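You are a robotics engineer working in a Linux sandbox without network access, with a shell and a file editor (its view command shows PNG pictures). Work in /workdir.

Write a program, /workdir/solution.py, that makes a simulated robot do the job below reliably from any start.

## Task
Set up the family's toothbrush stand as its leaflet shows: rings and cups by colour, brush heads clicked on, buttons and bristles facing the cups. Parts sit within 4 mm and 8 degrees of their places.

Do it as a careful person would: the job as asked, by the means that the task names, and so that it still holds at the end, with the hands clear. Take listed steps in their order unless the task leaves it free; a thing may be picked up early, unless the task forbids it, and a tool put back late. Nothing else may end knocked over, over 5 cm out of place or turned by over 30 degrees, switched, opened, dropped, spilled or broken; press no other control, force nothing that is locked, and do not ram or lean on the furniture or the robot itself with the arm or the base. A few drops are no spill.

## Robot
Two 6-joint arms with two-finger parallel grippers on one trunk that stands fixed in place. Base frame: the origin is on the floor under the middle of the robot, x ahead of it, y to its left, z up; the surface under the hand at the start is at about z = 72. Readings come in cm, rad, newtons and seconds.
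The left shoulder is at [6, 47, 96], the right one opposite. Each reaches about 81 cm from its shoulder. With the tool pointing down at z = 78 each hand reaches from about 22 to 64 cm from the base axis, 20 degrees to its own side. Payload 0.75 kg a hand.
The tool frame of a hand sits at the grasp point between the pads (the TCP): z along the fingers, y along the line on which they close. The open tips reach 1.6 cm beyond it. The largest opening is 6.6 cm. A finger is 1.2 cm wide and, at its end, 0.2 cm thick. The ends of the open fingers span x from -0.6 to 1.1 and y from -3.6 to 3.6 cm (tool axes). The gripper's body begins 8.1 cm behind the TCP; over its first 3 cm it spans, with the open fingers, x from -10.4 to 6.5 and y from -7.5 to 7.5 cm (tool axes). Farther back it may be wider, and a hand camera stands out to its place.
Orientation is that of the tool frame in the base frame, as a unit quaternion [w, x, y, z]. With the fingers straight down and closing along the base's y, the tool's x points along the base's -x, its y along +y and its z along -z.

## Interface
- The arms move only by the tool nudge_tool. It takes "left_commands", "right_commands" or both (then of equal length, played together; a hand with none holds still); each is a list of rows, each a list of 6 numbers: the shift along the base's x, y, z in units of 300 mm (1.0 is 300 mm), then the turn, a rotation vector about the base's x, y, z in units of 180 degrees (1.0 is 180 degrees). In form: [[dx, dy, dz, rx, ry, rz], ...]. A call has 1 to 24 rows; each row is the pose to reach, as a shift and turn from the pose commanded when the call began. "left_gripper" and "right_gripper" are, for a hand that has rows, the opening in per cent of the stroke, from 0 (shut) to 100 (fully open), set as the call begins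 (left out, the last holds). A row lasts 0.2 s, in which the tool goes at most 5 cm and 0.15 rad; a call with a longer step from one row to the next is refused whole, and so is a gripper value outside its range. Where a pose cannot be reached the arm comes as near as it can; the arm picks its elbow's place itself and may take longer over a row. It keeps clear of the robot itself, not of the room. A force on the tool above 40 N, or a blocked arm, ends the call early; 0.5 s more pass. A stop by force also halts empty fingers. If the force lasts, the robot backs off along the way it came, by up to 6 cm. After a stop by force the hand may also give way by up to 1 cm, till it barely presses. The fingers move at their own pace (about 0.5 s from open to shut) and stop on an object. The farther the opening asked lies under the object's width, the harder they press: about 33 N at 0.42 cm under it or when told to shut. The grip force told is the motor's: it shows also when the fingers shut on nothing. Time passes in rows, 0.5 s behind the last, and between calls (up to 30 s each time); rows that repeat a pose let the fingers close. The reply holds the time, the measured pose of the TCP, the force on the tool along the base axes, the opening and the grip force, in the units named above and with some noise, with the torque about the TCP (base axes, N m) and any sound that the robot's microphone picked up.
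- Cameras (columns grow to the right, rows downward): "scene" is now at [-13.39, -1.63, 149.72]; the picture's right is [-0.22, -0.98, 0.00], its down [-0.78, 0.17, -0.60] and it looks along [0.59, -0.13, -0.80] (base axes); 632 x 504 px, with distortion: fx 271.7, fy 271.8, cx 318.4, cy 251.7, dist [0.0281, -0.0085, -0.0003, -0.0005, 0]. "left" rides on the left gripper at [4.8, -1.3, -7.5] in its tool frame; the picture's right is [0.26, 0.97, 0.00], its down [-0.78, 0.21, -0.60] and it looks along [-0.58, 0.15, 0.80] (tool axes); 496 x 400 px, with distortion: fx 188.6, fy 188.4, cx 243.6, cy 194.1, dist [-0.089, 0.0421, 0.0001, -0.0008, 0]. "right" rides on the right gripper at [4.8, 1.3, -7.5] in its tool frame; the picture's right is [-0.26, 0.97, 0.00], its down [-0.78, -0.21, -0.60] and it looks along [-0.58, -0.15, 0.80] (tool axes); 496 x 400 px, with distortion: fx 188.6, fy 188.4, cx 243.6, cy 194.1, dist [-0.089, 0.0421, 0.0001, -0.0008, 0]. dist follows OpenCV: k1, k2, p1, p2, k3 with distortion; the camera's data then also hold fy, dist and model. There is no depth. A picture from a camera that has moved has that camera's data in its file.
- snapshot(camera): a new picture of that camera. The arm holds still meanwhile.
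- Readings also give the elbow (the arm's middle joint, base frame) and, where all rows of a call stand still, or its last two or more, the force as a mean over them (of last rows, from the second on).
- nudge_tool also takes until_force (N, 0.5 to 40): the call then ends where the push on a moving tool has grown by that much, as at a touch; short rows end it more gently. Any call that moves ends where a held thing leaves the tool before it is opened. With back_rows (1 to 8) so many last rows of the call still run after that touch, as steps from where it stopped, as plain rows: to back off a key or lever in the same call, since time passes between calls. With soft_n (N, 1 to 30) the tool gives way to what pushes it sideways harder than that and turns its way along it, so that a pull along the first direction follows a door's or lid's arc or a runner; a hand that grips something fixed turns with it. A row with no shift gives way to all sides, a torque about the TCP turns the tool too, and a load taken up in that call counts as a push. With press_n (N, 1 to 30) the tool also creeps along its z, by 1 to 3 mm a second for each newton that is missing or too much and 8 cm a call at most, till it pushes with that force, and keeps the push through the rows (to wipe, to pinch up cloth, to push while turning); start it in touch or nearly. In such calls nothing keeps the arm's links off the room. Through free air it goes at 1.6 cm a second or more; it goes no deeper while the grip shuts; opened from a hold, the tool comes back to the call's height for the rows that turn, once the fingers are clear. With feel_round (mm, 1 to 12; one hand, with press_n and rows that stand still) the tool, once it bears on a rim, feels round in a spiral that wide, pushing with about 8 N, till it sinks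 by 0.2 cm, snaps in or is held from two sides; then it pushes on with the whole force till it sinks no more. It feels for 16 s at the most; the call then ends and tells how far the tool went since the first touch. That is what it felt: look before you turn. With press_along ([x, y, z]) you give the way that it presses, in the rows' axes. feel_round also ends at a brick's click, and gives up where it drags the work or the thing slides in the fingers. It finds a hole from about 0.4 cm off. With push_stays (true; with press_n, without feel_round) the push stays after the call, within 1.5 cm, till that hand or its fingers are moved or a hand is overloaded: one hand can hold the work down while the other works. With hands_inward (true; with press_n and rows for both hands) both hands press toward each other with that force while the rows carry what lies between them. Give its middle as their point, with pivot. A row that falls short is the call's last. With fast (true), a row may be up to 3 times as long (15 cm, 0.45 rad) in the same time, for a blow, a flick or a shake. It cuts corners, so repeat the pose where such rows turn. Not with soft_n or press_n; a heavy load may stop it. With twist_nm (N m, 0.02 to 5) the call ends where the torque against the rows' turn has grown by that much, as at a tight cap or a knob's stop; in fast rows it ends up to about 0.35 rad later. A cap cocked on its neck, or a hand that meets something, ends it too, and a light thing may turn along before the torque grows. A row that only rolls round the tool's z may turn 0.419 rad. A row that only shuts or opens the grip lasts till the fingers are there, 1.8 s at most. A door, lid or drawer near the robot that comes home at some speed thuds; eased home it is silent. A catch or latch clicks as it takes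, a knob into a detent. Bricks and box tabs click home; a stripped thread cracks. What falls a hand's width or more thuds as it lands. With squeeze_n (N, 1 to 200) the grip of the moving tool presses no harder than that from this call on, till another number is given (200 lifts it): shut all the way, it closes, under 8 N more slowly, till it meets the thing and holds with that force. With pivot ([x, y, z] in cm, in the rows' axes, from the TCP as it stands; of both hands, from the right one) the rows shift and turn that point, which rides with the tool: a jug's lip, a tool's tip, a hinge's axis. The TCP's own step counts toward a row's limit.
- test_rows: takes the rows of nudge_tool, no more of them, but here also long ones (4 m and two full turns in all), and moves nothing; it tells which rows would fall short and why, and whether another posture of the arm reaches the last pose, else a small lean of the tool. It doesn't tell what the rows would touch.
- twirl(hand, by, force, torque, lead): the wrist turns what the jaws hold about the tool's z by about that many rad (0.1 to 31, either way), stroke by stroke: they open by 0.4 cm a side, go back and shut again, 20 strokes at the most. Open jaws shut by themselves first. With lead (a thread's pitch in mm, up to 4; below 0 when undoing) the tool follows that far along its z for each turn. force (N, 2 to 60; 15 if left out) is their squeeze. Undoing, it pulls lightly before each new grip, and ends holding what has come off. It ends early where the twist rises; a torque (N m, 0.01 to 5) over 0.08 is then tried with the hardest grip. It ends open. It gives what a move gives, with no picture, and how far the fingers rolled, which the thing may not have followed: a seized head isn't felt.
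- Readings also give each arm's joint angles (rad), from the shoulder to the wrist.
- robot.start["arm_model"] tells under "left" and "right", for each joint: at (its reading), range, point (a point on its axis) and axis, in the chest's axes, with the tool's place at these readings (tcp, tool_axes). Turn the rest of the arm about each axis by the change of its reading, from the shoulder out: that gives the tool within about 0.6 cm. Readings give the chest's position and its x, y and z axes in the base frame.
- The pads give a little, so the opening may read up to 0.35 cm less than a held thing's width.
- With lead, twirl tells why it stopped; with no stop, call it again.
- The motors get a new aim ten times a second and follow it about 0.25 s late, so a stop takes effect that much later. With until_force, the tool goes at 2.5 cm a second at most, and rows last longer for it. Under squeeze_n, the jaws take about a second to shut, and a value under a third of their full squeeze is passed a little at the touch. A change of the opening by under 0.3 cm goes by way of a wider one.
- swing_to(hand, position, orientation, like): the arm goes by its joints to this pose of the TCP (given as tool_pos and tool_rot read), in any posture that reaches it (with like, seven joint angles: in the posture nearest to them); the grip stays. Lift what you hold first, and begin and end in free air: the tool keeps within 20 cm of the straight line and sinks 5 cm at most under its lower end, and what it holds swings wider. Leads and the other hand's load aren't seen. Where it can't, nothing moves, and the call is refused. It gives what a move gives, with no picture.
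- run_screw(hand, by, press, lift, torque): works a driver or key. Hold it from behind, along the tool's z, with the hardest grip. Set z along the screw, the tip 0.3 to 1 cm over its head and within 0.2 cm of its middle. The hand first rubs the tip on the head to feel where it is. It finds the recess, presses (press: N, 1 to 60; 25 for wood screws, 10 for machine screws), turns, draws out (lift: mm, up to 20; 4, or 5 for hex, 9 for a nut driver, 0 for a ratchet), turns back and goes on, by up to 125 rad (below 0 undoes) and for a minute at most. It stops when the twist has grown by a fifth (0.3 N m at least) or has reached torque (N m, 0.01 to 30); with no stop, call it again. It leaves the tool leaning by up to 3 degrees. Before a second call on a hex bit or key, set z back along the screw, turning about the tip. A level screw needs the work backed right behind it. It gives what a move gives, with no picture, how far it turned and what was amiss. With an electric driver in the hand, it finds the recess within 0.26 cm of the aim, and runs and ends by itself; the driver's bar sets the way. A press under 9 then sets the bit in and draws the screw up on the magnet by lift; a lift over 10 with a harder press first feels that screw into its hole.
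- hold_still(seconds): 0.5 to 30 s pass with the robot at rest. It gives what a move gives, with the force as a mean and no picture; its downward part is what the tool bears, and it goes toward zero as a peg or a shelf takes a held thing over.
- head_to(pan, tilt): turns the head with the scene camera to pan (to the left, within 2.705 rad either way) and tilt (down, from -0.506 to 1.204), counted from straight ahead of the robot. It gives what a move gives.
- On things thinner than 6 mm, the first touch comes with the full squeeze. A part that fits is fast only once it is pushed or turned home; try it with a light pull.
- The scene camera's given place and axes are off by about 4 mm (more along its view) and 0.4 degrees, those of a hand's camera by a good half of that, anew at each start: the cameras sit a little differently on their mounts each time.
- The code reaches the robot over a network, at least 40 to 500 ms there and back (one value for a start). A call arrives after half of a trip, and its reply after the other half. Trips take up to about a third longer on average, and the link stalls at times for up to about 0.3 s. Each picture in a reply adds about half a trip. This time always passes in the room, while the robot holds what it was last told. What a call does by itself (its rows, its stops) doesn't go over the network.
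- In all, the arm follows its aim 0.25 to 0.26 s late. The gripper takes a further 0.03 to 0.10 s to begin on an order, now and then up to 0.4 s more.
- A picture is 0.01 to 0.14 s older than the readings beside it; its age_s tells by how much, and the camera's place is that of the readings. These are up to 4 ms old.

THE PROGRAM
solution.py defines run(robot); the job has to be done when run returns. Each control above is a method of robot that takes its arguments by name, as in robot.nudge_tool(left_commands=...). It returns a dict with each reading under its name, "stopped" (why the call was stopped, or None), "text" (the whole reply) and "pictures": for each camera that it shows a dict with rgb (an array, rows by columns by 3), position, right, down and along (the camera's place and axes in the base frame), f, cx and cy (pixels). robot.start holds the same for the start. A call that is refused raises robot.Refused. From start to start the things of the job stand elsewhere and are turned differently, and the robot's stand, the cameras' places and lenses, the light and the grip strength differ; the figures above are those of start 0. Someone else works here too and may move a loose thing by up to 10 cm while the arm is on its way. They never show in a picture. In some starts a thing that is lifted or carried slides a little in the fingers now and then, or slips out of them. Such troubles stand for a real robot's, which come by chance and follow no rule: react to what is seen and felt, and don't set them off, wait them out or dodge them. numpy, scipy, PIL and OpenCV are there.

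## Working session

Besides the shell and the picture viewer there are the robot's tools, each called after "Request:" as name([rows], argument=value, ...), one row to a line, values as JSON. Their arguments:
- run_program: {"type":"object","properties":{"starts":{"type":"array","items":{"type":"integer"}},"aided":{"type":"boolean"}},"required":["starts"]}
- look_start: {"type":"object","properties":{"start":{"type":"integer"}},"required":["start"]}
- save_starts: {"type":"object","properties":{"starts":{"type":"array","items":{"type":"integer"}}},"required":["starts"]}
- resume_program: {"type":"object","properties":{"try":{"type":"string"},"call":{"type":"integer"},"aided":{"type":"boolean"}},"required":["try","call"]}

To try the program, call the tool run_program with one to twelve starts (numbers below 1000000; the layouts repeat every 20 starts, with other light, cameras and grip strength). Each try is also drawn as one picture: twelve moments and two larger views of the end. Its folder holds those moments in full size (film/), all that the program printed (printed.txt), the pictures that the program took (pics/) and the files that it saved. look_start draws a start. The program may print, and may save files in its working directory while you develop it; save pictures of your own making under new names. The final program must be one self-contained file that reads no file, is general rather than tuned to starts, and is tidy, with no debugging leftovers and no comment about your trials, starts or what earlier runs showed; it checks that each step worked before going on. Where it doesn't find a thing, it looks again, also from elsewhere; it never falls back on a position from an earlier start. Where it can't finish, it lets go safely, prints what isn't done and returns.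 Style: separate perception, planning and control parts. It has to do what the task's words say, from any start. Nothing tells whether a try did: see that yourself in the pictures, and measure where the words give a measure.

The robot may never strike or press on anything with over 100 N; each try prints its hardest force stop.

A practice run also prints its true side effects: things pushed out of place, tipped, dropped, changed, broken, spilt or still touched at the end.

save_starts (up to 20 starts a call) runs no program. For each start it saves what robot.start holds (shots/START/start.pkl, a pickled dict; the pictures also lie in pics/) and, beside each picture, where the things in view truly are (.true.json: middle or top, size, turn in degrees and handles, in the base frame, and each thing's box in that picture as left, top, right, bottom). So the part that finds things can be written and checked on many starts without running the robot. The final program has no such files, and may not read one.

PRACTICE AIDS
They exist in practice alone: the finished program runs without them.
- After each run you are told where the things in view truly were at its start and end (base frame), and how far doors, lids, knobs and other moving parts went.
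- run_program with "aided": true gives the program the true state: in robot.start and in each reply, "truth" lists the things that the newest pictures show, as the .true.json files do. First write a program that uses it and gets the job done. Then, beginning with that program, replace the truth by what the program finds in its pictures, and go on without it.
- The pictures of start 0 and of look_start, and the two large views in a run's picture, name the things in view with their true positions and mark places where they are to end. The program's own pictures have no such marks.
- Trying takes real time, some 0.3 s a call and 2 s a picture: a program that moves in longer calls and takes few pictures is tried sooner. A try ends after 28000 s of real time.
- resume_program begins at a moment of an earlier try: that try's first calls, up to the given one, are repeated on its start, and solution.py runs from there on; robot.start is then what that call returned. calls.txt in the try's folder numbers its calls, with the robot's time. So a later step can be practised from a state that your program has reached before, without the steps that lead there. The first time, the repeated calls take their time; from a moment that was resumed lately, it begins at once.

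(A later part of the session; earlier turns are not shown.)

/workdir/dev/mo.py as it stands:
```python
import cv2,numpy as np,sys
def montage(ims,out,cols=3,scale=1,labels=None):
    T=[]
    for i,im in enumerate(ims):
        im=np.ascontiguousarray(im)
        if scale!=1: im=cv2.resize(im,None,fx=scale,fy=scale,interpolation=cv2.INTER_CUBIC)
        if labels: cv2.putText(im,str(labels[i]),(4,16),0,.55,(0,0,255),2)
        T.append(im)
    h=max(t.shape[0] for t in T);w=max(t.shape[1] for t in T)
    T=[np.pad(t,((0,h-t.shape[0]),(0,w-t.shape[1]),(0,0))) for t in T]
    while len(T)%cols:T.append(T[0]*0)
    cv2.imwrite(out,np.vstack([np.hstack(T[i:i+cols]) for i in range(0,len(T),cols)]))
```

View /tmp/a.png

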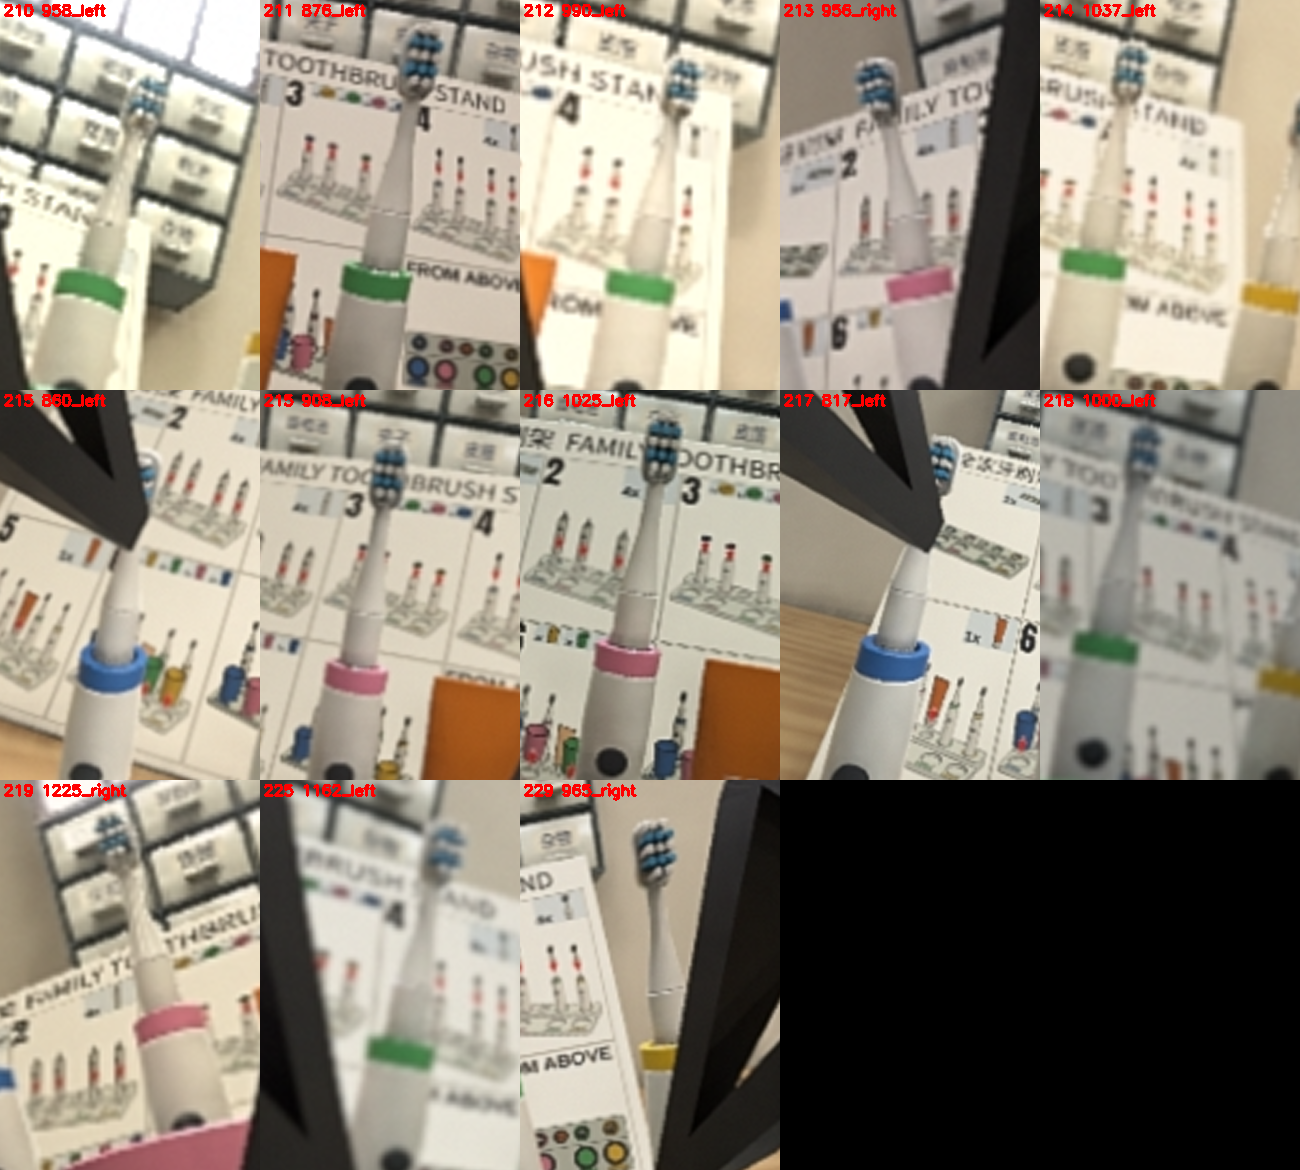

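```bash
cd /workdir; sed -n 72,165p src/e_find.py; cat dev/t146.py dev/final_views.py dev/t145.py
```

```text
        peaks = sorted(map(tuple, peaks), key=lambda cell: -best[cell])[:count]
        return [(best[cell], shifted(poses[which[cell]], self.base[cell] - UP * self.CELL)) for cell in peaks]

    def forget(self, part):
        near = np.linalg.norm(self.base[..., :2] - part.middle[:2], axis=-1) < part.shape.extent + 1
        cells = np.zeros(self.seen.shape, bool)
        cells[:, near] = part.distance(self.cells[:, near]) < 0.6
        self.shares[part.colour][cells] = 0

    def clutter(self, world):
        """Points on what else stands about: holders on the tray, cloths beside it and the leaflet behind it."""
        inside, local = world.inside_tray(self.base), apply(inverse(world.stand), self.base)
        holders = (self.shares["wood"][1] > 0.5) & (inside > 1.2) & ~world.on_stand(self.base, 1.0)
        cloths = (sum(self.shares[tint][2] for tint in COLOURS) > 0.72) & (inside < -1)
        leaflet = (self.shares["pale"][1] > 0.7) & (inside < -2) & (local[..., 0] > 5) & (np.abs(local[..., 1]) < 20)
        for part in world.known():
            cloths &= part.distance(self.cells[2]) > 2
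            leaflet &= part.distance(self.cells[1]) > 1.5
        leaflet = cv2.morphologyEx(leaflet.astype(np.uint8), cv2.MORPH_OPEN, np.ones((1, 9))) > 0
        leaflet &= ~np.roll(leaflet, 1, axis=0)
        lean = UP + 0.2 * world.stand[:3, 0]
        points = np.vstack([self.cells[1][holders], self.cells[5][cloths]] + [self.base[leaflet] + lean * z for z in range(22)])
        return points[np.unique(np.floor(points / 0.9), axis=0, return_index=True)[1]]


def find_stand(world, views):
    """Finds the stand by its rows of coloured labels and socket rims, and then the tray's outline."""
    votes = Votes(views, lambda points: 71.0, 15)
    x, y, _ = np.moveaxis(votes.offsets(3.5, 1)[0], -1, 0)
    label, rim, marks = np.maximum(np.abs(x) - 0.6, np.abs(y) - 2.2), np.abs(np.hypot(x, y) - 1.77) - 0.2, []
    for colour, place in zip(COLOURS, STAND.PLACES):
        for edge, ahead, lift in ((label, STAND.LABELS, 0), (rim, 0, 2)):
            kernel = contrast(edge < 0, (edge > 0.4) & (edge < 1))
            answer = [cv2.filter2D(layer, -1, kernel) for layer in votes.shares[colour][lift:lift + 13]]
            marks.append((np.array([ahead, place, 0]), np.sqrt(np.maximum(answer, 0))))
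    best = (0, None)
    for yaw in rad(np.arange(-36, 37, 2)):
        score = np.mean([np.roll(answer, np.rint(-rotation(UP * yaw) @ spot / votes.CELL).astype(int)[:2], axis=(1, 2))
                         for spot, answer in marks], axis=0)
        cell = np.unravel_index(score.argmax(), score.shape)
        if score[cell] > best[0]:
            best = score[cell], upright(votes.cells[cell] - UP * STAND.DECK, yaw)
    fit = Fit(STAND, best[1], views, freedom(0.3, (0, 0, 0.025))) if best[0] > 0.2 else None
    print("stand", best[0], fit and fit.support)  #DBG
    if not fit or fit.support < 0.3:
        raise Trouble("the stand wasn't found")
    world.stand = fit.pose
    votes = Votes(views, lambda points: world.stand[2, 3] + STAND.TRAY, 1)
    mat = (votes.shares["mat"][0] > 0.3) | world.on_stand(votes.base)
    mat = cv2.morphologyEx(mat.astype(np.uint8), cv2.MORPH_OPEN, np.ones((5, 5)))
    _, regions, sizes, _ = cv2.connectedComponentsWithStats(mat)
    local = apply(inverse(world.stand), votes.base[regions == 1 + sizes[1:, cv2.CC_STAT_AREA].argmax()])
    low, high = np.percentile(local, [0.3, 99.7], axis=0)
    world.tray, world.tray_size = world.stand @ make_pose((low + high) / 2), (high - low)[:2] / 2 + 1.15


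def best_views(views, pose, shape, screens, count=7):
    points = apply(pose, shape.cloud[::max(1, len(shape.cloud) // 20)])
    worth = [v.sees(points, screens).mean() * v.focal / np.linalg.norm(v.position - points.mean(axis=0)) for v in views]
    return [views[i] for i in np.argsort(worth)[::-1][:count] if worth[i] > 0]


def screens_near(world, pose, *but):
    return [world] + [p for p in world.known(*but) if np.linalg.norm((p.middle - pose[:3, 3])[:2]) < 16]


def find_front(fit, shape, views, screens, least):
    """Turns a fit to the shape's mark, if the views show it at least so well."""
    if shape.mark and fit.count:
        turned, fit.mark = turn_to_mark(shape, fit.pose, [fit.aligned(view) for view in views], screens)
        if fit.mark > least:
            fit.pose = turned
    return fit


def perches(world, shape, pose):
    """Other poses that a part found about at pose may have: at the tray's edge, a ring may lean on it or lie beside it."""
    middle = apply(pose, shape.middle)
    if shape is RING and abs(world.inside_tray(middle)) < 2:
        local = apply(inverse(world.tray), middle)
        axis = np.argmax(np.abs(local[:2]) - world.tray_size)
        hinge = np.cross(UP, world.tray[:3, axis]) * np.sign(local[axis])
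        for level, lean in ((STAND.TRAY, 0), (STAND.TABLE, 0), (STAND.TABLE, rad(27)), (STAND.TABLE, rad(42))):
            height = world.stand[2, 3] + level + shape.radius * np.sin(lean) + shape.middle[2] * np.cos(lean)
            yield make_pose((*middle[:2], height), rotation(hinge * lean)) @ make_pose(-shape.middle)


def play_of(world, part, pose, doubt, front):
    """The freedom of a part that rests about at pose."""
    shape = part.shape
    level = lean_of(pose) < 0.06 and (part.seated or not world.on_stand(pose[:3, 3], shape.radius))
    if shape is RING:
        level &= abs(world.inside_tray(pose[:3, 3])) > 1.5
        rise, lean = (0.06, 0.01) if level else (0.5 * doubt, 0.4 * doubt)
exec(open('/workdir/dev/final_views.py').read())
run='runs/026_start216';arms,head,V,w=bearings(run,216)
find_parts(w,V)
for p in w.parts:print(p,p.pose is not None and (p.middle.round(1),round(np.degrees(lean_of(p.pose)))))
print(w.tray[:3,3],w.tray_size,[a.eye.gain for a in arms.values()])
cv2.imwrite('/tmp/a.png',np.vstack([np.hstack([np.hstack([cv2.resize(v.rgb[...,::-1],(330,266)),np.array([(0,0,0),(255,0,0),(200,100,255),(0,200,0),(0,255,255),(0,120,255),(60,120,170),(255,255,255),(120,110,100),(80,0,80)],np.uint8)[cv2.resize(v.tints,(330,266),interpolation=0)]]) for v in V[i:i+2]]) for i in (2,6,14)]))
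exec(open('/workdir/dev/lib.py').read())
from PIL import Image
import re
def pics_of(run):
    return sorted((int(re.match(r'\d+',f.split('/')[-1]).group()),f.split('_')[-1][:-4],f) for f in glob.glob(run+'/pics/*.png'))
def survey_views(run,first,arms,head,shift=(0,0,0)):
    P=[p for p in pics_of(run) if p[0]>=first][:23];V=[]
    for k,(n,side,f) in enumerate(P):
        p=json.load(open(f[:-3]+'json'));p['rgb']=np.array(Image.open(f).convert('RGB'))
        if side=='scene':v=View(p,head)
        else:
            a=arms[side];T=given_pose(p)@inverse(a.eye.mount);q=a.model.solve(T);v=View(p,a.eye,q,6.6)
        v.side=side;v.n=n;V.append(v)
    return V
def bearings(run,n):
    st=pickle.load(open(f'/workdir/shots/{n}/start.pkl','rb'));arms={s:Arm(s,st) for s in SIDES};head=Eye(st['pictures']['scene'])
    V=survey_views(run,3,arms,head);c=Calibration([a.eye for a in arms.values()]+[head])
    for v in V:c.add(v)
    c.solve();balance_colours(V);w=World();find_stand(w,V);return arms,head,V,w
exec(open('/workdir/dev/t143.py').read().split("run='runs")[0])
run='runs/026_start219';w=true_world(19)
for shape,place in STEPS[:7]:
    p=candidates(w,shape,place)[0];w.assign(p,place);p.pose=w.goal(p);p.seated=True
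ring=candidates(w,RING,3)[0];a=A['left'];A['right'].reading=A['right'].stance(*PARKED)
v=view(run,402,'left',2.2);tool=v.tool
across=tool[:3,1];upward=unit(UP-across*across[2]);axes=np.c_[np.cross(across,upward),across,upward];pivot=apply(tool,(0.3,0,0.6))
for lean in range(-10,61,10):
    mid=apply(tool,(0.3,0,1.3));pose=make_pose(mid,rotation(across*rad(lean)))@make_pose(-RING.middle)
    f=Fit(RING,pose,[v],freedom((0.15,0.1,0.3),(0.012,0.06,0.012),axes));ih=inverse(tool)@f.pose
    print('  ',lean,'%.2f n %d'%(f.support,f.count),'lean %.0f'%np.degrees(lean_of(f.pose)),'mid',apply(ih,RING.middle).round(2),'axis',ih[:3,2].round(2))
a.reading=v.joints;a.opening=2.2;a.part=ring
for tilt in (13,25,40,55,70):
    row=[]
    for x,z in itertools.product((0,.3,.6),(1.0,1.3,1.6)):
        a.in_hand=make_pose((x,0,z),rotation([0,np.pi+rad(tilt),0]))@make_pose(-RING.middle);ring.pose=a.tool@a.in_hand
        plan=Planner(w,[a],ring).onward(w.goal(ring,3),True);row.append('-' if not plan else 'G' if plan.final else 's')
    print(tilt,a.in_hand[:3,2].round(2),' '.join(row))
```

Request:
save_starts(starts=[200,201,202,203,204,205,206,207,208,209,210,211,212,213,214,215,217,218,219,225])

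```text
shots/200: start.pkl, pics/000_scene.true.json, pics/000_right.true.json, pics/000_left.true.json
shots/201: start.pkl, pics/000_scene.true.json, pics/000_right.true.json, pics/000_left.true.json
shots/202: start.pkl, pics/000_scene.true.json, pics/000_right.true.json, pics/000_left.true.json
shots/203: start.pkl, pics/000_scene.true.json, pics/000_right.true.json, pics/000_left.true.json
shots/204: start.pkl, pics/000_scene.true.json, pics/000_right.true.json, pics/000_left.true.json
shots/205: start.pkl, pics/000_scene.true.json, pics/000_right.true.json, pics/000_left.true.json
shots/206: start.pkl, pics/000_scene.true.json, pics/000_right.true.json, pics/000_left.true.json
shots/207: start.pkl, pics/000_scene.true.json, pics/000_right.true.json, pics/000_left.true.json
shots/208: start.pkl, pics/000_scene.true.json, pics/000_right.true.json, pics/000_left.true.json
shots/209: start.pkl, pics/000_scene.true.json, pics/000_right.true.json, pics/000_left.true.json
shots/210: start.pkl, pics/000_scene.true.json, pics/000_right.true.json, pics/000_left.true.json
shots/211: start.pkl, pics/000_scene.true.json, pics/000_right.true.json, pics/000_left.true.json
shots/212: start.pkl, pics/000_scene.true.json, pics/000_right.true.json, pics/000_left.true.json
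shots/213: start.pkl, pics/000_scene.true.json, pics/000_right.true.json, pics/000_left.true.json
shots/214: start.pkl, pics/000_scene.true.json, pics/000_right.true.json, pics/000_left.true.json
shots/215: start.pkl, pics/000_scene.true.json, pics/000_right.true.json, pics/000_left.true.json
shots/217: start.pkl, pics/000_scene.true.json, pics/000_right.true.json, pics/000_left.true.json
shots/218: start.pkl, pics/000_scene.true.json, pics/000_right.true.json, pics/000_left.true.json
shots/219: start.pkl, pics/000_scene.true.json, pics/000_right.true.json, pics/000_left.true.json
shots/225: start.pkl, pics/000_scene.true.json, pics/000_right.true.json, pics/000_left.true.json
```

```bash
cd /workdir; cat src/h_task.py
```

```text
# ======================================================================================
# The job: moving about, looking, handling the parts, and the order of it all
# ======================================================================================

# Hand poses for the left arm (x, y, z, heading, tilt, roll), and the shifts by which one survey differs from the next.
SURVEY = [(58, 15, 98, -90, 40, 180), (63, 24, 100, -55, 45, 180), (47, 19, 98, -60, 45, 180), (41, 24, 100, -40, -15, 45),
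          (49, 39, 98, -100, 30, 0), (48, 41, 98, 70, 10, 180), (43, 13, 97, -10, 40, 180), (38, 39, 98, -95, -10, 0),
          (26, 25, 98, 15, 20, 90)]
SURVEY_SHIFTS = [(0, 0, 0), (0, 0, 2), (-3, 3, 3), (2, 5, 2)]
PARKED = (30, 42, 100, -35, 10, 0)
STEPS = [(shape, place) for shape in (HANDLE, RING, HEAD, TUBE, CUP) for place in ((0,) if shape is TUBE else (1, 2, 0, 3))]


class Mover:
    """Takes the arms about, round all that is in the way."""

    def __init__(self, rig, world):
        self.rig, self.world = rig, world

    def visit(self, arm, goals, space=None):
        """Takes an arm to the first of some joint angles to which there is a way; tells whether there was one."""
        space = space or Space(self.world, arm, self.rig.other(arm))
        for goal in goals:
            route = space.route(goal, arm.opening, arm.part and (arm.part.shape, arm.in_hand))
            if route is not None:
                for waypoints, pace in route:
                    self.rig.travel({arm: waypoints}, pace)
                return True
        return False

    def go(self, arm, goal):
        if not np.isfinite(goal).all() or not self.visit(arm, [goal]):
            raise Trouble(f"no way was found for the {arm.side} arm")

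    def go_to(self, arm, tool):
        self.go(arm, arm.chain.solve(tool))

    def go_over(self, arm, tool):
        self.go(arm, Space(self.world, arm).over(arm.chain.solve(tool)))

    def parked(self, arm):
        return np.abs(arm.joints - arm.stance(*PARKED)).max() < 0.08

    def park(self, *arms):
        for arm in arms:
            if not self.parked(arm):
                self.go(arm, arm.stance(*PARKED))


class Scout:
    """Takes the pictures that keep what is known of the table true."""

    def __init__(self, rig, world, mover):
        self.rig, self.world, self.mover, self.arms = rig, world, mover, rig.arms
        self.shifts = itertools.chain(SURVEY_SHIFTS[:1], itertools.cycle(SURVEY_SHIFTS[1:]))

    def look(self, arm=None):
        view = self.rig.look(arm)
        view.screens = [screen for other in self.arms if other is not arm for screen in other.screens(near=bool(arm))]
        return view

    def looks(self, arms):
        """Views from some arms; how they lie to the first one is only roughly known."""
        views = [self.look(arm) for arm in arms]
        for view in views[1:]:
            view.doubt = 0.25
        return views

    def open_up(self, arm):
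        if arm.opening < STROKE - 0.3:
            self.rig.grip(arm, STROKE)

    def survey(self):
        """Views of the whole table, from other places than the last time; the head's comes last."""
        views, shift = [self.look(arm) for arm in self.arms], np.r_[next(self.shifts), 0, 0, 0]
        for stance in SURVEY:
            self.rig.travel({arm: [arm.stance(*stance + shift)] for arm in self.arms})
            views += [self.look(arm) for arm in self.arms]
        self.rig.travel({arm: [arm.stance(*PARKED)] for arm in self.arms})
        return views + [self.look(arm) for arm in self.arms] + [self.look()]

    def get_bearings(self):
        """Calibrates the cameras and finds the stand and the parts."""
        views = self.survey()
        calibration = Calibration([arm.eye for arm in self.arms] + [self.rig.head])
        for view in views:
            calibration.add(view)
        calibration.solve()
        for view in views:
            view.screens = []
        balance_colours(views)
        find_stand(self.world, views)
        self.take_stock(views)
        self.world.pins = np.array([p.pose[:3, 3] for p in self.world.known() if p.shape is HEAD]).reshape(-1, 3)

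    def search(self):
        """Looks over the whole table again."""
        self.mover.park(*self.arms)
        for arm in self.arms:
            self.open_up(arm)
        self.take_stock(self.survey())

    def take_stock(self, views):
        find_parts(self.world, views)
        self.miss(views[-1:])
        self.rig.thud = False
        for part in self.world.known():
            part.views = best_views(views, part.pose, RING, [self.world], 4) if part.shape is RING and not part.seated else []
        dump(self, "survey")  #DBG

    def miss(self, views):
        """The loose parts that don't show where they were.  Unless one is then found elsewhere, it is just faint."""
        parts = gone(self.world, [part for part in self.world.known() if not part.seated and not part.faint], views)
        for part in parts:
            part.faint = True
        return parts

    def glance(self, arm):
        """Makes sure that no loose part has left its spot; gives the arm's view."""
        view = self.look(arm)
        for part in self.miss([view, self.look()]):
            raise Doubt(f"the {part} isn't seen where it was")
        return view

    def watch(self, arm, goal):
        """Brings the other arm's camera to the place of the part that this arm holds; gives the arms that see it."""
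        other = self.rig.other(arm)
        space, options = plan_watch(self.world, arm, other, goal)
        if not self.mover.visit(other, [q for _, q in options], space):
            return [arm]
        self.open_up(other)
        return [arm, other]

    def inspect(self, parts, front):
        """Close views of parts whose fronts have this bearing."""
        views = []
        for side in (-1, 1):
            options = [(cost + 1.5 * self.mover.parked(arm), arm, q) for arm in self.arms
                       for cost, q in plan_front_view(self.world, arm, parts, front, side)]
            for _, arm, q in sorted(options, key=lambda option: option[0]):
                self.mover.park(self.rig.other(arm))
                if self.mover.visit(arm, [q]):
                    self.open_up(arm)
                    views.append(self.look(arm))
                    break
        return views

    def study(self, part):
        """Finds finely how a standing part is turned, going round it if its front isn't where it seemed to be."""
        front, part.studied = yaw_of(part.pose), False
        for _ in range(3 if lean_of(part.pose) < 0.2 else 0):
            views = self.inspect([part], front)
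            fit = locate(self.world, part, part.pose, views)
            print("   study %.2f mark %.2f views %d" % (fit.support, fit.mark, len(views)), (fit.pose - part.pose)[:3, 3].round(2), "yaw %.1f -> %.1f" % tuple(np.degrees([yaw_of(part.pose), yaw_of(fit.pose)])), DEBUG["t"], len(DEBUG["recorder"].log))  #DBG
            if fit.support < 0.33 and gone(self.world, [part], views):
                raise Doubt(f"the {part} isn't seen where it was")
            shown = fit.support > 0.33 and fit.mark > 0.4
            part.pose = fit.pose if shown else part.pose
            part.studied = shown and abs(wrap(yaw_of(fit.pose) - front)) < rad(30)
            if part.studied:
                return
            front = yaw_of(fit.pose) if shown else front + rad(120)

    def check(self, part, views=()):
        """Finds out whether a part sits in its place, and how it and those stacked with it are turned."""
        world = self.world
        stack = world.stack(part)
        fronts = [] if part.shape is CUP and len(views) > 1 else self.inspect(stack, yaw_of(world.goal(part)))
        for each in stack if fronts or views else ():
            fit, goal = locate_seated(world, each, fronts + list(views)), world.goal(each)
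            print("   seat", each, "%.2f mark %.2f n %d fronts %d" % (fit.support, fit.mark, fit.count, len(fronts)), "aside %.2f above %.2f lean %.1f turn %.1f" % tuple(misfit(each.shape, fit.pose, goal) * np.array([1, 1, 57.3, 57.3])), DEBUG["t"], len(DEBUG["recorder"].log))  #DBG
            trusted = each.seated or each.clicked
            if each.shape.mark and fronts and fit.mark < 0.3 and not trusted:
                fit.pose = fit.pose @ upright((0, 0, 0), rad(120) - misfit(each.shape, fit.pose, goal).turned)
            seen = fit.merit > 0.38 or trusted and (fit.merit > 0.3 or fit.count < 30)
            slack = 1 if not trusted else 2 if each.shape is CUP else 3
            each.seated = each.clicked or seen and sits(each.shape, fit.pose, goal, slack)
            upheld = each.seated and (each.clicked or each.shape is not HEAD)
            each.pose = upright(goal[:3, 3], yaw_of(fit.pose)) if upheld else fit.pose
            if not each.seated:
                world.unseat(each)
                if not seen:
                    raise Doubt(f"the {each} isn't seen in its place")
                return


class Worker:
    """Picks parts up, and puts them down or in their places."""

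    # While a part doesn't go into its place: by how many leeways it is aimed along and across the hand's line of sight.
    HUNT = ((0, 0), (0, 0), (1, 0), (-1, 0), (0, 1.3), (0, -1.3), (2, 0), (-2, 0))

    def __init__(self, rig, world, mover, scout):
        self.rig, self.world, self.mover, self.scout = rig, world, mover, scout

    def approach(self, arm, part, access):
        """Brings the open hand before a part, and makes sure of where that is; gives its pose as it lies to the hand."""
        ready = shifted(part.pose @ access.grasp, access.away)
        self.mover.park(self.rig.other(arm))
        self.mover.go_over(arm, ready)
        self.rig.grip(arm, access.opening)
        views = [self.scout.glance(arm)]
        self.mover.go_to(arm, ready)
        views.append(self.scout.glance(arm))
        fit = locate_near(self.world, part, views[-1])
        miss = misfit(part.shape, fit.pose, part.pose)
        print("   seen %.2f n %d" % (fit.support, fit.count), (fit.pose - part.pose)[:3, 3].round(2), "lean %.1f" % np.degrees(miss.lean), DEBUG["t"], len(DEBUG["recorder"].log))  #DBG
        if fit.support < 0.25 or miss.lean > 0.25 and part.shape is not RING:
            raise Doubt(f"the {part} isn't where it was")
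        part.pose = fit.pose
        if miss.aside > 0.7 or miss.lean > 0.25:
            raise Trouble(f"the {part} has moved")
        if part.shape is RING: print("   farther", farther(self.world, part, views).round(2))  #DBG
        return shifted(part.pose, farther(self.world, part, views)) if part.shape is RING else part.pose

    def grasp(self, arm, shape, width):
        """Shuts the fingers, on a ring gently at first; tells whether they then hold something of this width."""
        if shape is RING:
            self.rig.grip(arm, 0, 6)
            print("   gently", arm.opening)  #DBG
            if arm.opening < width - 0.3:
                return False
        self.rig.grip(arm, 0, GRIPS[shape].squeeze)
        return -0.6 < arm.opening - width < 0.35

    def take(self, arm, part, access):
        """Closes the fingers on a part where it rests."""
        pose = self.approach(arm, part, access)
        tool = pose @ access.grasp
        aim = shifted(tool, -UP * 0.25 * (part.shape is RING))
        self.rig.straight(arm, shifted(aim, access.away * 0.25))
        for near_enough in (0, 0.2, 0.35):
            if separation(aim, arm.tool) > near_enough:
                self.rig.straight(arm, aim, 0.5, free=False)
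        in_hand = inverse(arm.tool) @ pose
        in_hand[1, 3] = inverse(access.grasp)[1, 3]
        print("   at grasp", (difference(aim, arm.tool)[:3] * 10).round(1))  #DBG
        reached = min(separation(tool, arm.tool), separation(aim, arm.tool)) < 0.4
        held = reached and self.grasp(arm, part.shape, width_at(part.shape, access.grasp))
        print("   gripped", arm.opening, round(width_at(part.shape, access.grasp), 2), (difference(aim, arm.tool)[:3] * 10).round(1), len(DEBUG["recorder"].log))  #DBG
        if not held:
            part.misses.append(tool)
            self.release(arm, access)
            raise Doubt(f"the {part} wasn't gripped")
        arm.part, arm.in_hand, arm.gripped, part.views = part, in_hand, in_hand, []

    def release(self, arm, access):
        arm.part = None
        self.rig.grip(arm, access.opening)
        self.rig.straight(arm, shifted(arm.tool, access.away))

    def check_hold(self, arm, views=None):
        """Makes sure that the part is still in the hand, and finds how it lies there; tells whether it was seen."""
        part = arm.part
        if arm.opening < 0.25:
            raise Doubt(f"the {part} slipped out of the fingers")
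        views = views or [self.scout.look(arm)]
        fit, slid = locate_held(self.world, part, arm.tool, arm.gripped, views)
        change = difference(inverse(arm.tool) @ fit.pose, arm.in_hand)  #DBG
        print("   held %.2f n %d" % (fit.support, fit.count), change[:3].round(2), np.degrees(change[3:]).round(1), arm.opening, "slid" * slid, " ".join("%.2f" % f.support for f in DEBUG["slides"]))  #DBG
        if fit.support < 0.33:
            return False
        swing, part.pose = misfit(part.shape, fit.pose, part.pose).lean, fit.pose
        if slid:
            arm.gripped = inverse(arm.tool) @ fit.pose
        if part.shape is HEAD and (roll := roll_of_held(fit.pose, views[0])) is not None:
            print("   roll %.1f" % np.degrees(roll))  #DBG
            turn = upright((0, 0, 0), 0.45 * roll)
            part.pose, part.studied, arm.gripped = fit.pose @ turn, True, arm.gripped @ turn
        arm.in_hand = inverse(arm.tool) @ part.pose
        if swing > rad(13):
            raise Trouble(f"the {part} has swung in the fingers")
        return True

    def set_down(self, plan):
        """Puts the held part on the tray."""
        arm, part = plan.arm, plan.part
        self.mover.go_to(arm, shifted(tool_for(arm, plan.goal, plan.goal @ plan.place.grasp), UP * 2.5))
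        tippy = part.shape not in (RING, CUP) and lean_of(plan.goal) < 0.1
        self.check_hold(arm, self.scout.looks(self.scout.watch(arm, plan.goal) if tippy else [arm]))
        tool = tool_for(arm, plan.goal, arm.tool)
        self.rig.straight(arm, shifted(tool, UP * 0.5), 0.5)
        self.rig.straight(arm, shifted(tool, -UP * 0.25), 0.3, free=False)
        self.rig.ease_off(arm)
        pose = tool @ arm.in_hand
        self.release(arm, plan.place)
        fit = locate(self.world, part, pose, [self.scout.look(arm)], front=False)
        print("   staged %.2f" % fit.support, (fit.pose - pose)[:3, 3].round(2), DEBUG["t"], len(DEBUG["recorder"].log))  #DBG
        part.pose = fit.pose
        if fit.support < 0.38:
            raise Doubt(f"the {part} isn't seen where it was put")

    def align(self, arm, watchers, hover):
        """Holds the part straight over its place, as the cameras see both; gives that place."""
        part = arm.part
        for _ in range(4):
            goal, views, borne = locate_goal(self.world, part, self.scout.looks(watchers))
            seen = self.check_hold(arm, views)
            miss = misfit(part.shape, part.pose, shifted(goal, hover))
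            print("   hover aside %.2f above %.2f lean %.1f turn %.1f" % tuple(miss * np.array([1, 1, 57.3, 57.3])), DEBUG["t"], len(DEBUG["recorder"].log))  #DBG
            if seen and borne and (np.abs(miss) < [0.3, 0.4, 0.05, 0.035]).all():
                break
            self.rig.straight(arm, shifted(tool_for(arm, goal, arm.tool), hover), 0.5)
        if not borne:
            self.world.unseat(self.world.bearer(part))
            raise Doubt(f"the handle for the {part} isn't seen in its place")
        if not seen:
            raise Trouble(f"the {part} isn't seen in the hand")
        if miss.aside > 0.7 or miss.above > 0.8:
            raise Trouble(f"the {part} can't be brought over its place")
        return goal

    def insert(self, arm, goal):
        """Lowers the held part into or onto its place; tells whether it got there."""
        part, rig = arm.part, self.rig
        depth = GRIPS[part.shape].depth

        def left():
            return part.pose[2, 3] - goal[2, 3]

        if part.shape is RING:
            depth, tool = NECK_TOP - SHOULDER, tool_for(arm, goal, arm.tool)
            rig.straight(arm, shifted(tool, UP * (depth + 0.4)), 0.4)
            rig.straight(arm, shifted(tool, UP * (depth - 0.7)), 0.3, free=False)
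        else:
            rig.glide(arm, arm.in_hand[:3, 3], goal[:3, 3] + UP * (depth + 0.05))
        if left() > depth - 0.33 and misfit(part.shape, part.pose, goal).aside < 0.3:
            rig.shift(arm, [-UP * 0.2, -UP * 0.4])
            print("   again", ((part.pose - goal)[:3, 3] * 10).round(1), arm.force)  #DBG
        if left() > depth - 0.33:
            return False
        if left() > -0.3 and not part.clicked:
            rig.straight(arm, shifted(arm.tool, -UP * (left() + 0.3)), 0.3, free=False)
        print("   down", ((part.pose - goal)[:3, 3] * 10).round(1), arm.force, DEBUG["t"], len(DEBUG["recorder"].log))  #DBG
        return left() < 0.45

    def click(self, arm, goal):
        """Presses the held head ever harder till it clicks; tells whether it gave as it does on the handle's shaft."""
        part, astray = arm.part, False
        for force in self.rig.presses(arm, arm.in_hand[:3, 3], () if part.clicked else (4, 8, 12, 15, 18, 22)):
            sunk = goal[2, 3] - part.pose[2, 3]
            astray = force <= 8 and sunk > 1.0 or force == 8 and sunk < -0.15
            if part.clicked or astray:
                break
        self.rig.ease_off(arm)
        return part.clicked or not astray

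    def place(self, plan):
        """Puts the held part in its place."""
        arm, part, rig = plan.arm, plan.part, self.rig
        hover = UP * GRIPS[part.shape].depth + (0.7 * UP if part.shape is RING else -1.2 * arm.slant(plan.goal[:3, 3]))
        tool = shifted(tool_for(arm, plan.goal, plan.goal @ plan.place.grasp), hover)
        self.mover.go_to(arm, shifted(tool, UP * 1.2))
        self.check_hold(arm)
        rig.straight(arm, shifted(tool_for(arm, plan.goal, tool), hover), 0.5)
        watchers = self.scout.watch(arm, plan.goal)
        ahead, drift = unit((plan.goal - arm.tool @ arm.eye.seat)[:3, 3] * LEVEL), np.zeros(3)
        for along, across in self.HUNT:
            goal = self.align(arm, watchers, hover)
            aim = shifted(goal, (along * ahead + across * np.cross(UP, ahead)) * GRIPS[part.shape].leeway)
            if self.insert(arm, shifted(aim, -drift)) and (not part.studied or self.click(arm, goal)):
                self.release(arm, plan.place)
                return self.scout.check(part, [self.scout.look(watcher) for watcher in watchers])
            drift = np.clip(drift + 0.4 * (part.pose - aim)[:3, 3] * LEVEL, -0.15, 0.15)
            rig.straight(arm, shifted(arm.tool, UP * (goal[2, 3] + hover[2] - part.pose[2, 3])), 0.5, free=False)
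            rig.straight(arm, shifted(tool_for(arm, goal, arm.tool), hover), 0.5)
        raise Trouble(f"the {part} doesn't go into its place")

    def put(self, plan):
        (self.place if plan.final else self.set_down)(plan)

    def transfer(self, plan):
        arm, part = plan.arm, plan.part
        self.take(arm, part, plan.pick)
        level, width = part.pose[2, 3], arm.opening
        self.rig.straight(arm, shifted(arm.tool, UP * LIFT), 0.6)
        self.check_hold(arm)
        if part.shape is HANDLE and arm.opening < width - 0.5:
            self.rig.straight(arm, shifted(arm.tool, UP * (level - part.pose[2, 3])), 0.4, free=False)
            self.release(arm, plan.pick)
            raise Doubt(f"the {part} slid down to its neck")
        self.put(plan)

    def carry_on(self, arm, goal, final):
        """Plans anew for a part that is still in the hand."""
        self.mover.park(self.rig.other(arm))
        self.check_hold(arm)
        plan = Planner(self.world, [arm], arm.part).onward(goal, final and self.world.has_place(arm.part.shape, arm.part.place))
        if not plan:
            raise Trouble(f"there is no room to put the {arm.part} down")
        self.put(plan)

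    def let_go(self, arm):
        """Lowers a part that can't be put anywhere else to what is under it."""
        cloud = arm.part.cloud
        try:
            self.rig.straight(arm, shifted(arm.tool, -UP * (cloud[:, 2] - self.world.ground(cloud)).min()), 0.4, free=False)
        finally:
            self.release(arm, Access(0, None, UP * LIFT, min(arm.opening + 1.5, STROKE)))
        raise Doubt("a part had to be let go")

    def adjust(self, part):
        """Turns a seated part in its place, and clicks a head on."""
        turn = turn_wanted(self.world, part)
        plan = plan_turn(self.world, self.rig.arms, part, turn)
        if not plan:
            raise Trouble(f"the {part} can't be gripped in its place")
        print("adjust", plan.part, part.place, plan.arm.side, "%.1f by %.1f" % (plan.cost, np.degrees(turn)), angles(plan.part.pose @ plan.pick.grasp), DEBUG["t"], len(DEBUG["recorder"].log))  #DBG
        arm = plan.arm
        self.take(arm, plan.part, plan.pick)
        try:
            if turn:
                self.rig.turn(arm, part.pose[:3, 3], turn)
            if part.shape is HEAD and not part.clicked:
                self.click(arm, self.world.goal(part))
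        finally:
            self.release(arm, plan.place)
        self.scout.check(part)


class Job:
    """Works through the leaflet's steps, and takes up again what goes wrong."""

    MOVES = 10

    def __init__(self, robot):
        self.rig, self.world = Rig(robot), World()
        self.mover = Mover(self.rig, self.world)
        self.scout = Scout(self.rig, self.world, self.mover)
        self.worker = Worker(self.rig, self.world, self.mover, self.scout)
        self.unsure, self.moves = False, Counter()

    def attempt(self, action, *arguments):
        """Tells whether an action went well.  If not, notes what has to be looked for again."""
        try:
            action(*arguments)
            return True
        except Exception as mishap:
            print(f"Setback: {mishap}.")
            setback(self, mishap)  #DBG
            self.unsure |= type(mishap) is not Trouble
        for arm in self.rig.arms:
            if arm.part:
                with suppress(Trouble):
                    self.rig.grip(arm, 0, GRIPS[arm.part.shape].squeeze)
                if arm.opening < 0.25:
                    arm.part.pose, arm.part.studied, arm.part, self.unsure = None, False, None, True
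        return False

    def done(self, shape, place):
        """Whether nothing is left to do about a step.  Once a head is clicked on, turning the brush falls to its step."""
        part = self.world.seated(shape, place)
        if not part or shape is HEAD and not part.clicked:
            return False
        return shape is HANDLE and self.world.stack(part)[-1].clicked or not turn_wanted(self.world, part)

    def choose(self, parts, place):
        """Plans the next move for a place.  A head that is to go straight there is first looked at closely."""
        plan, looked_at = plan_step(self.world, self.rig.arms, parts, place), set()
        while plan and plan.final and plan.part.shape is HEAD and plan.part not in looked_at:
            looked_at.add(plan.part)
            self.scout.study(plan.part)
            plan = plan_step(self.world, self.rig.arms, parts, place)
        return plan

    def advance(self, shape, place):
        """Makes one move toward having a step done."""
        world = self.world
        if self.unsure or self.rig.thud or not (world.seated(shape, place) or candidates(world, shape, place)):
            self.scout.search()
            self.unsure = False
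        if not world.has_place(shape, place) or self.done(shape, place):
            return
        if world.seated(shape, place):
            return self.worker.adjust(world.seated(shape, place))
        parts = candidates(world, shape, place)
        if not parts:
            self.moves[shape, place] += 2
            raise Trouble(f"a {shape.kind} isn't found")
        goal = world.goal(parts[0], place)
        if parts[0].clicked or sits(shape, parts[0].pose, goal, 1.5):
            world.assign(parts[0], place)
            self.scout.check(parts[0])
        if world.has_place(shape, place) and not parts[0].seated:
            self.carry(self.choose(parts, place), parts, place, goal)

    def carry(self, plan, parts, place, goal):
        """Carries out a transfer, and sees to it that the hand is empty afterwards."""
        if not plan:
            self.moves[parts[0].shape, place] += 2
            raise Doubt(f"no grasp is found for the {parts[0]}")
        print(plan.part, place, plan.arm.side, "final" if plan.final else "staged", "%.1f" % plan.cost, angles(plan.part.pose @ plan.pick.grasp), angles(plan.goal @ plan.place.grasp), DEBUG["t"], len(DEBUG["recorder"].log))  #DBG
        if plan.part in parts:
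            self.world.assign(plan.part, place)
        self.attempt(self.worker.transfer, plan)
        for final in (plan.final, False, False):
            if plan.arm.part:
                self.attempt(self.worker.carry_on, plan.arm, goal, final)
        if plan.arm.part:
            self.worker.let_go(plan.arm)

    def work(self, steps):
        """Keeps at the first of the steps that is open and hasn't used up its moves."""
        while todo := [s for s in steps if self.world.has_place(*s) and not self.done(*s) and self.moves[s] < self.MOVES]:
            self.moves[todo[0]] += 1
            self.attempt(self.advance, *todo[0])
            dump(self, "step")  #DBG

    def recheck(self, parts):
        for part in parts:
            if part.seated:
                self.attempt(self.scout.check, part)

    def look_back(self):
        """Looks closely at any part that, from afar, seems to have left its place."""
        self.mover.park(*self.rig.arms)
        self.recheck(gone(self.world, self.world.known(), [self.scout.look()]))

    def do(self):
        """Gives the steps that aren't done."""
        if not any(self.attempt(self.scout.get_bearings) for _ in SURVEY_SHIFTS):
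            return STEPS
        self.unsure = len(self.world.known()) < len(self.world.parts)
        self.work([step for step in STEPS if step[0] is not CUP])
        self.recheck([part for part in self.world.parts if part.shape is HEAD])
        self.work(STEPS)
        self.attempt(self.look_back)
        self.work(STEPS)
        for arm in self.rig.arms:
            self.attempt(self.mover.park, arm)
        dump(self, "end")  #DBG
        return [step for step in STEPS
                if not self.done(*step) or np.abs(turns_due(self.world, self.world.seated(*step))).max() > rad(8)]


def run(robot):
    undone = Job(robot).do()
    for shape, place in undone:
        print(f"Not done: the {shape.kind}" + ("." if shape is TUBE else f" of the {COLOURS[place]} place."))
    if not undone:
        print("The stand is set up.")
```

Request:
save_starts(starts=[229,216])

```text
shots/229: start.pkl, pics/000_scene.true.json, pics/000_right.true.json, pics/000_left.true.json
shots/216: start.pkl, pics/000_scene.true.json, pics/000_right.true.json, pics/000_left.true.json
```

```bash
cd /workdir; cat dev/lib.py | head -80; ls runs/026_start216; ls runs | grep -v '^02[56]' | tr '\n' ' '; ls shots | tr '\n' ' '
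```

```text
import glob,pickle,sys,time
sys.path.insert(0,'/workdir/dev')
for _f in sorted(glob.glob('/workdir/src/*.py')): exec(compile(open(_f).read(),_f,'exec'))
from mo import montage
DEBUG={}
np.set_printoptions(precision=3,suppress=True,linewidth=170)
def setup(st):
    chest=make_pose(st['chest position'],np.array(st['chest axes']).T)
    chains={s:Chain(st['arm_model'][s],chest) for s in SIDES}
    eyes={s:Eye(st['pictures'][s],chains[s],chains[s].forward(np.array(st['arm_model'][s]['at'])[Chain.JOINTS])) for s in SIDES}
    eyes['scene']=Eye(st['pictures']['scene'])
    return chains,eyes
def old_views(path,eyes=None):
    L=pickle.load(open(path+'/log.pkl','rb'));V=[]
    for k,s,p,R,r in L:
        if k=='start':
            st=r;last=r;off=p
            if eyes is None: chains,eyes=setup(st)
        if k=='go':last=r
        if k=='snap':
            v=View(r['pictures'][s],eyes[s],None if s=='scene' else np.array(last[s+'_joint angles'])[Chain.JOINTS],last.get(s+'_opening'));v.side=s;V.append(v)
    for s in SIDES:
        W=[v for v in V if v.side==s]
        m=np.percentile([v.rgb.max(2) for v in W],70,axis=0)<85
        for v in W:v.blocked=m
    return st,off,eyes,V
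def ortho(v,c,w,h,ppc=60,normal=None):
    """picture resampled on the vertical plane through c facing the camera; returns BGR with cm ticks"""
    c=np.array(c,float);d=v.position-c;d[2]=0;d=unit(d) if normal is None else np.array(normal,float);s=np.cross(UP,d)
    xs=(np.arange(int(w*ppc))-w*ppc/2)/ppc;zs=-(np.arange(int(h*ppc))-h*ppc/2)/ppc
    P=c+xs[None,:,None]*s+zs[:,None,None]*UP
    uv=v.project(P).astype(np.float32);im=cv2.remap(v.rgb[...,::-1].copy(),uv[...,0],uv[...,1],cv2.INTER_CUBIC)
    for z in np.arange(np.ceil((c[2]-h/2)*2),(c[2]+h/2)*2)/2:
        y=int(round((c[2]+h/2-z)*ppc));cv2.line(im,(0,y),(12,y),(0,0,255))
        if z==int(z):cv2.putText(im,'%d'%z,(14,y+4),0,.4,(0,0,255))
    for x in np.arange(-int(w),int(w)+1)/2:
        u=int(round((x+w/2)*ppc));cv2.line(im,(u,im.shape[0]-(16 if x==0 else 8)),(u,im.shape[0]),(0,0,255))
    return im
def plan(v,c,w,h,ppc=30):
    c=np.array(c,float);ys=-(np.arange(int(w*ppc))-w*ppc/2)/ppc;xs=-(np.arange(int(h*ppc))-h*ppc/2)/ppc
    P=c+ys[None,:,None]*np.array([0,1,0])+xs[:,None,None]*np.array([1,0,0])
    uv=v.project(P).astype(np.float32);im=cv2.remap(v.rgb[...,::-1].copy(),uv[...,0],uv[...,1],cv2.INTER_CUBIC)
    k=1 if w<20 else 2 if w<50 else 5
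    for x in np.arange(np.ceil((c[0]-h/2)/k),(c[0]+h/2)/k)*k:
        y=int(round((c[0]+h/2-x)*ppc));cv2.line(im,(0,y),(12,y),(0,0,255));cv2.putText(im,'%d'%x,(14,y+4),0,.4,(0,0,255))
    for x in np.arange(np.ceil((c[1]-w/2)/k),(c[1]+w/2)/k)*k:
        u=int(round((c[1]+w/2-x)*ppc));cv2.line(im,(u,0),(u,10),(0,0,255));cv2.putText(im,'%d'%x,(u-6,22),0,.4,(0,0,255))
    return im
import json
def truth(n):
    f=glob.glob(f'/workdir/shots/{n%20}/pics/*scene*.true.json')[0]
    return json.load(open(f))['things']
def shape_of(name):
    return HANDLE if 'handle' in name else RING if 'ring' in name else CUP if 'cup' in name else TUBE if 'tube' in name else HEAD
def true_pose(t):
    s=shape_of(t['name']);return upright(np.array(t['centre'])-s.middle,rad(t['yaw']-90))
def overlay(v,items,centre=None,half=None,size=300,margin=1.25):
    """items: (shape,pose); crop around the first"""
    pts=[]
    for s,p in items:
        P,_=s.edges(apply(inverse(p),v.position));pts.append(v.project(apply(p,P)))
    if centre is None:
        q=np.clip(pts[0],0,[v.rgb.shape[1],v.rgb.shape[0]]);centre=(q.min(0)+q.max(0))/2;half=max(10,(q.max(0)-q.min(0)).max()/2*margin)
    k=size/2/half
    M=np.array([[k,0,size/2-k*centre[0]],[0,k,size/2-k*centre[1]]])
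    im=cv2.warpAffine(v.rgb[...,::-1].copy(),M,(size,size),flags=cv2.INTER_CUBIC)
    for j,P in enumerate(pts):
        for u in P@M[:,:2].T+M[:,2]:
            if np.abs(u).max()<5000: cv2.circle(im,tuple(np.rint(u*16).astype(int)),12,[(0,0,255),(0,255,0),(255,0,255)][j%3],-1,cv2.LINE_AA,4)
    return im
def plot(series,out,W=1500,H=170):
    ims=[]
    for name,ys in series:
        im=np.full((H,W,3),255,np.uint8);lo=min(y.min() for y in ys);hi=max(y.max() for y in ys)
        for y,c in zip(ys,[(0,0,255),(255,0,0),(0,160,0),(0,0,0)]):
            P=np.c_[np.linspace(5,W-5,len(y)),H-5-(y-lo)/(hi-lo)*(H-10)].astype(np.int32);cv2.polylines(im,[P],False,c,1,cv2.LINE_AA)
            for p in P:cv2.circle(im,tuple(p),2,c,-1)
        cv2.putText(im,'%s %.1f..%.1f'%(name,lo,hi),(5,15),0,.5,(0,0,0));im[-1]=0;ims.append(im)
    cv2.imwrite(out,np.vstack(ims))
def load(path):
calls.txt
film
film.png
pics
printed.txt
solution.py
002_start1 003_start0 004_start0 004_start5 004_start6 004_start8 005_start0 006_start0 006_start5 007_start0 007_start11 007_start14 007_start6 008_start11 008_start14 009_start2 010_start2 011_start1 011_start13 011_start14 011_start17 011_start3 011_start5 011_start7 011_start9 012_start0 012_start1 012_start2 012_start7 013_start2 014_start2 015_start0 015_start1 015_start10 015_start2 015_start3 015_start7 016_start0 017_start0 017_start1 017_start7 018_start11 018_start13 018_start14 018_start25 018_start4 018_start46 019_start0 019_start11 019_start14 019_start19 019_start2 019_start4 019_start5 019_start8 020_start23 020_start26 020_start29 020_start30 020_start31 020_start32 020_start33 020_start34 020_start35 020_start36 020_start37 020_start38 021_start1 021_start10 021_start12 021_start14 021_start15 021_start16 021_start17 021_start2 021_start3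 021_start6 021_start7 021_start9 022_start100 022_start103 022_start104 022_start105 022_start108 022_start109 022_start111 022_start114 022_start115 022_start119 023_start121 023_start122 023_start125 023_start126 023_start127 023_start129 023_start130 023_start132 023_start133 023_start136 024_start137 024_start138 024_start140 024_start143 024_start144 024_start146 024_start147 024_start150 024_start151 024_start155 0 1 10 11 12 13 14 15 16 17 18 19 2 200 201 202 203 204 205 206 207 208 209 210 211 212 213 214 215 216 217 218 219 225 229 3 4 5 6 7 8 9 
```

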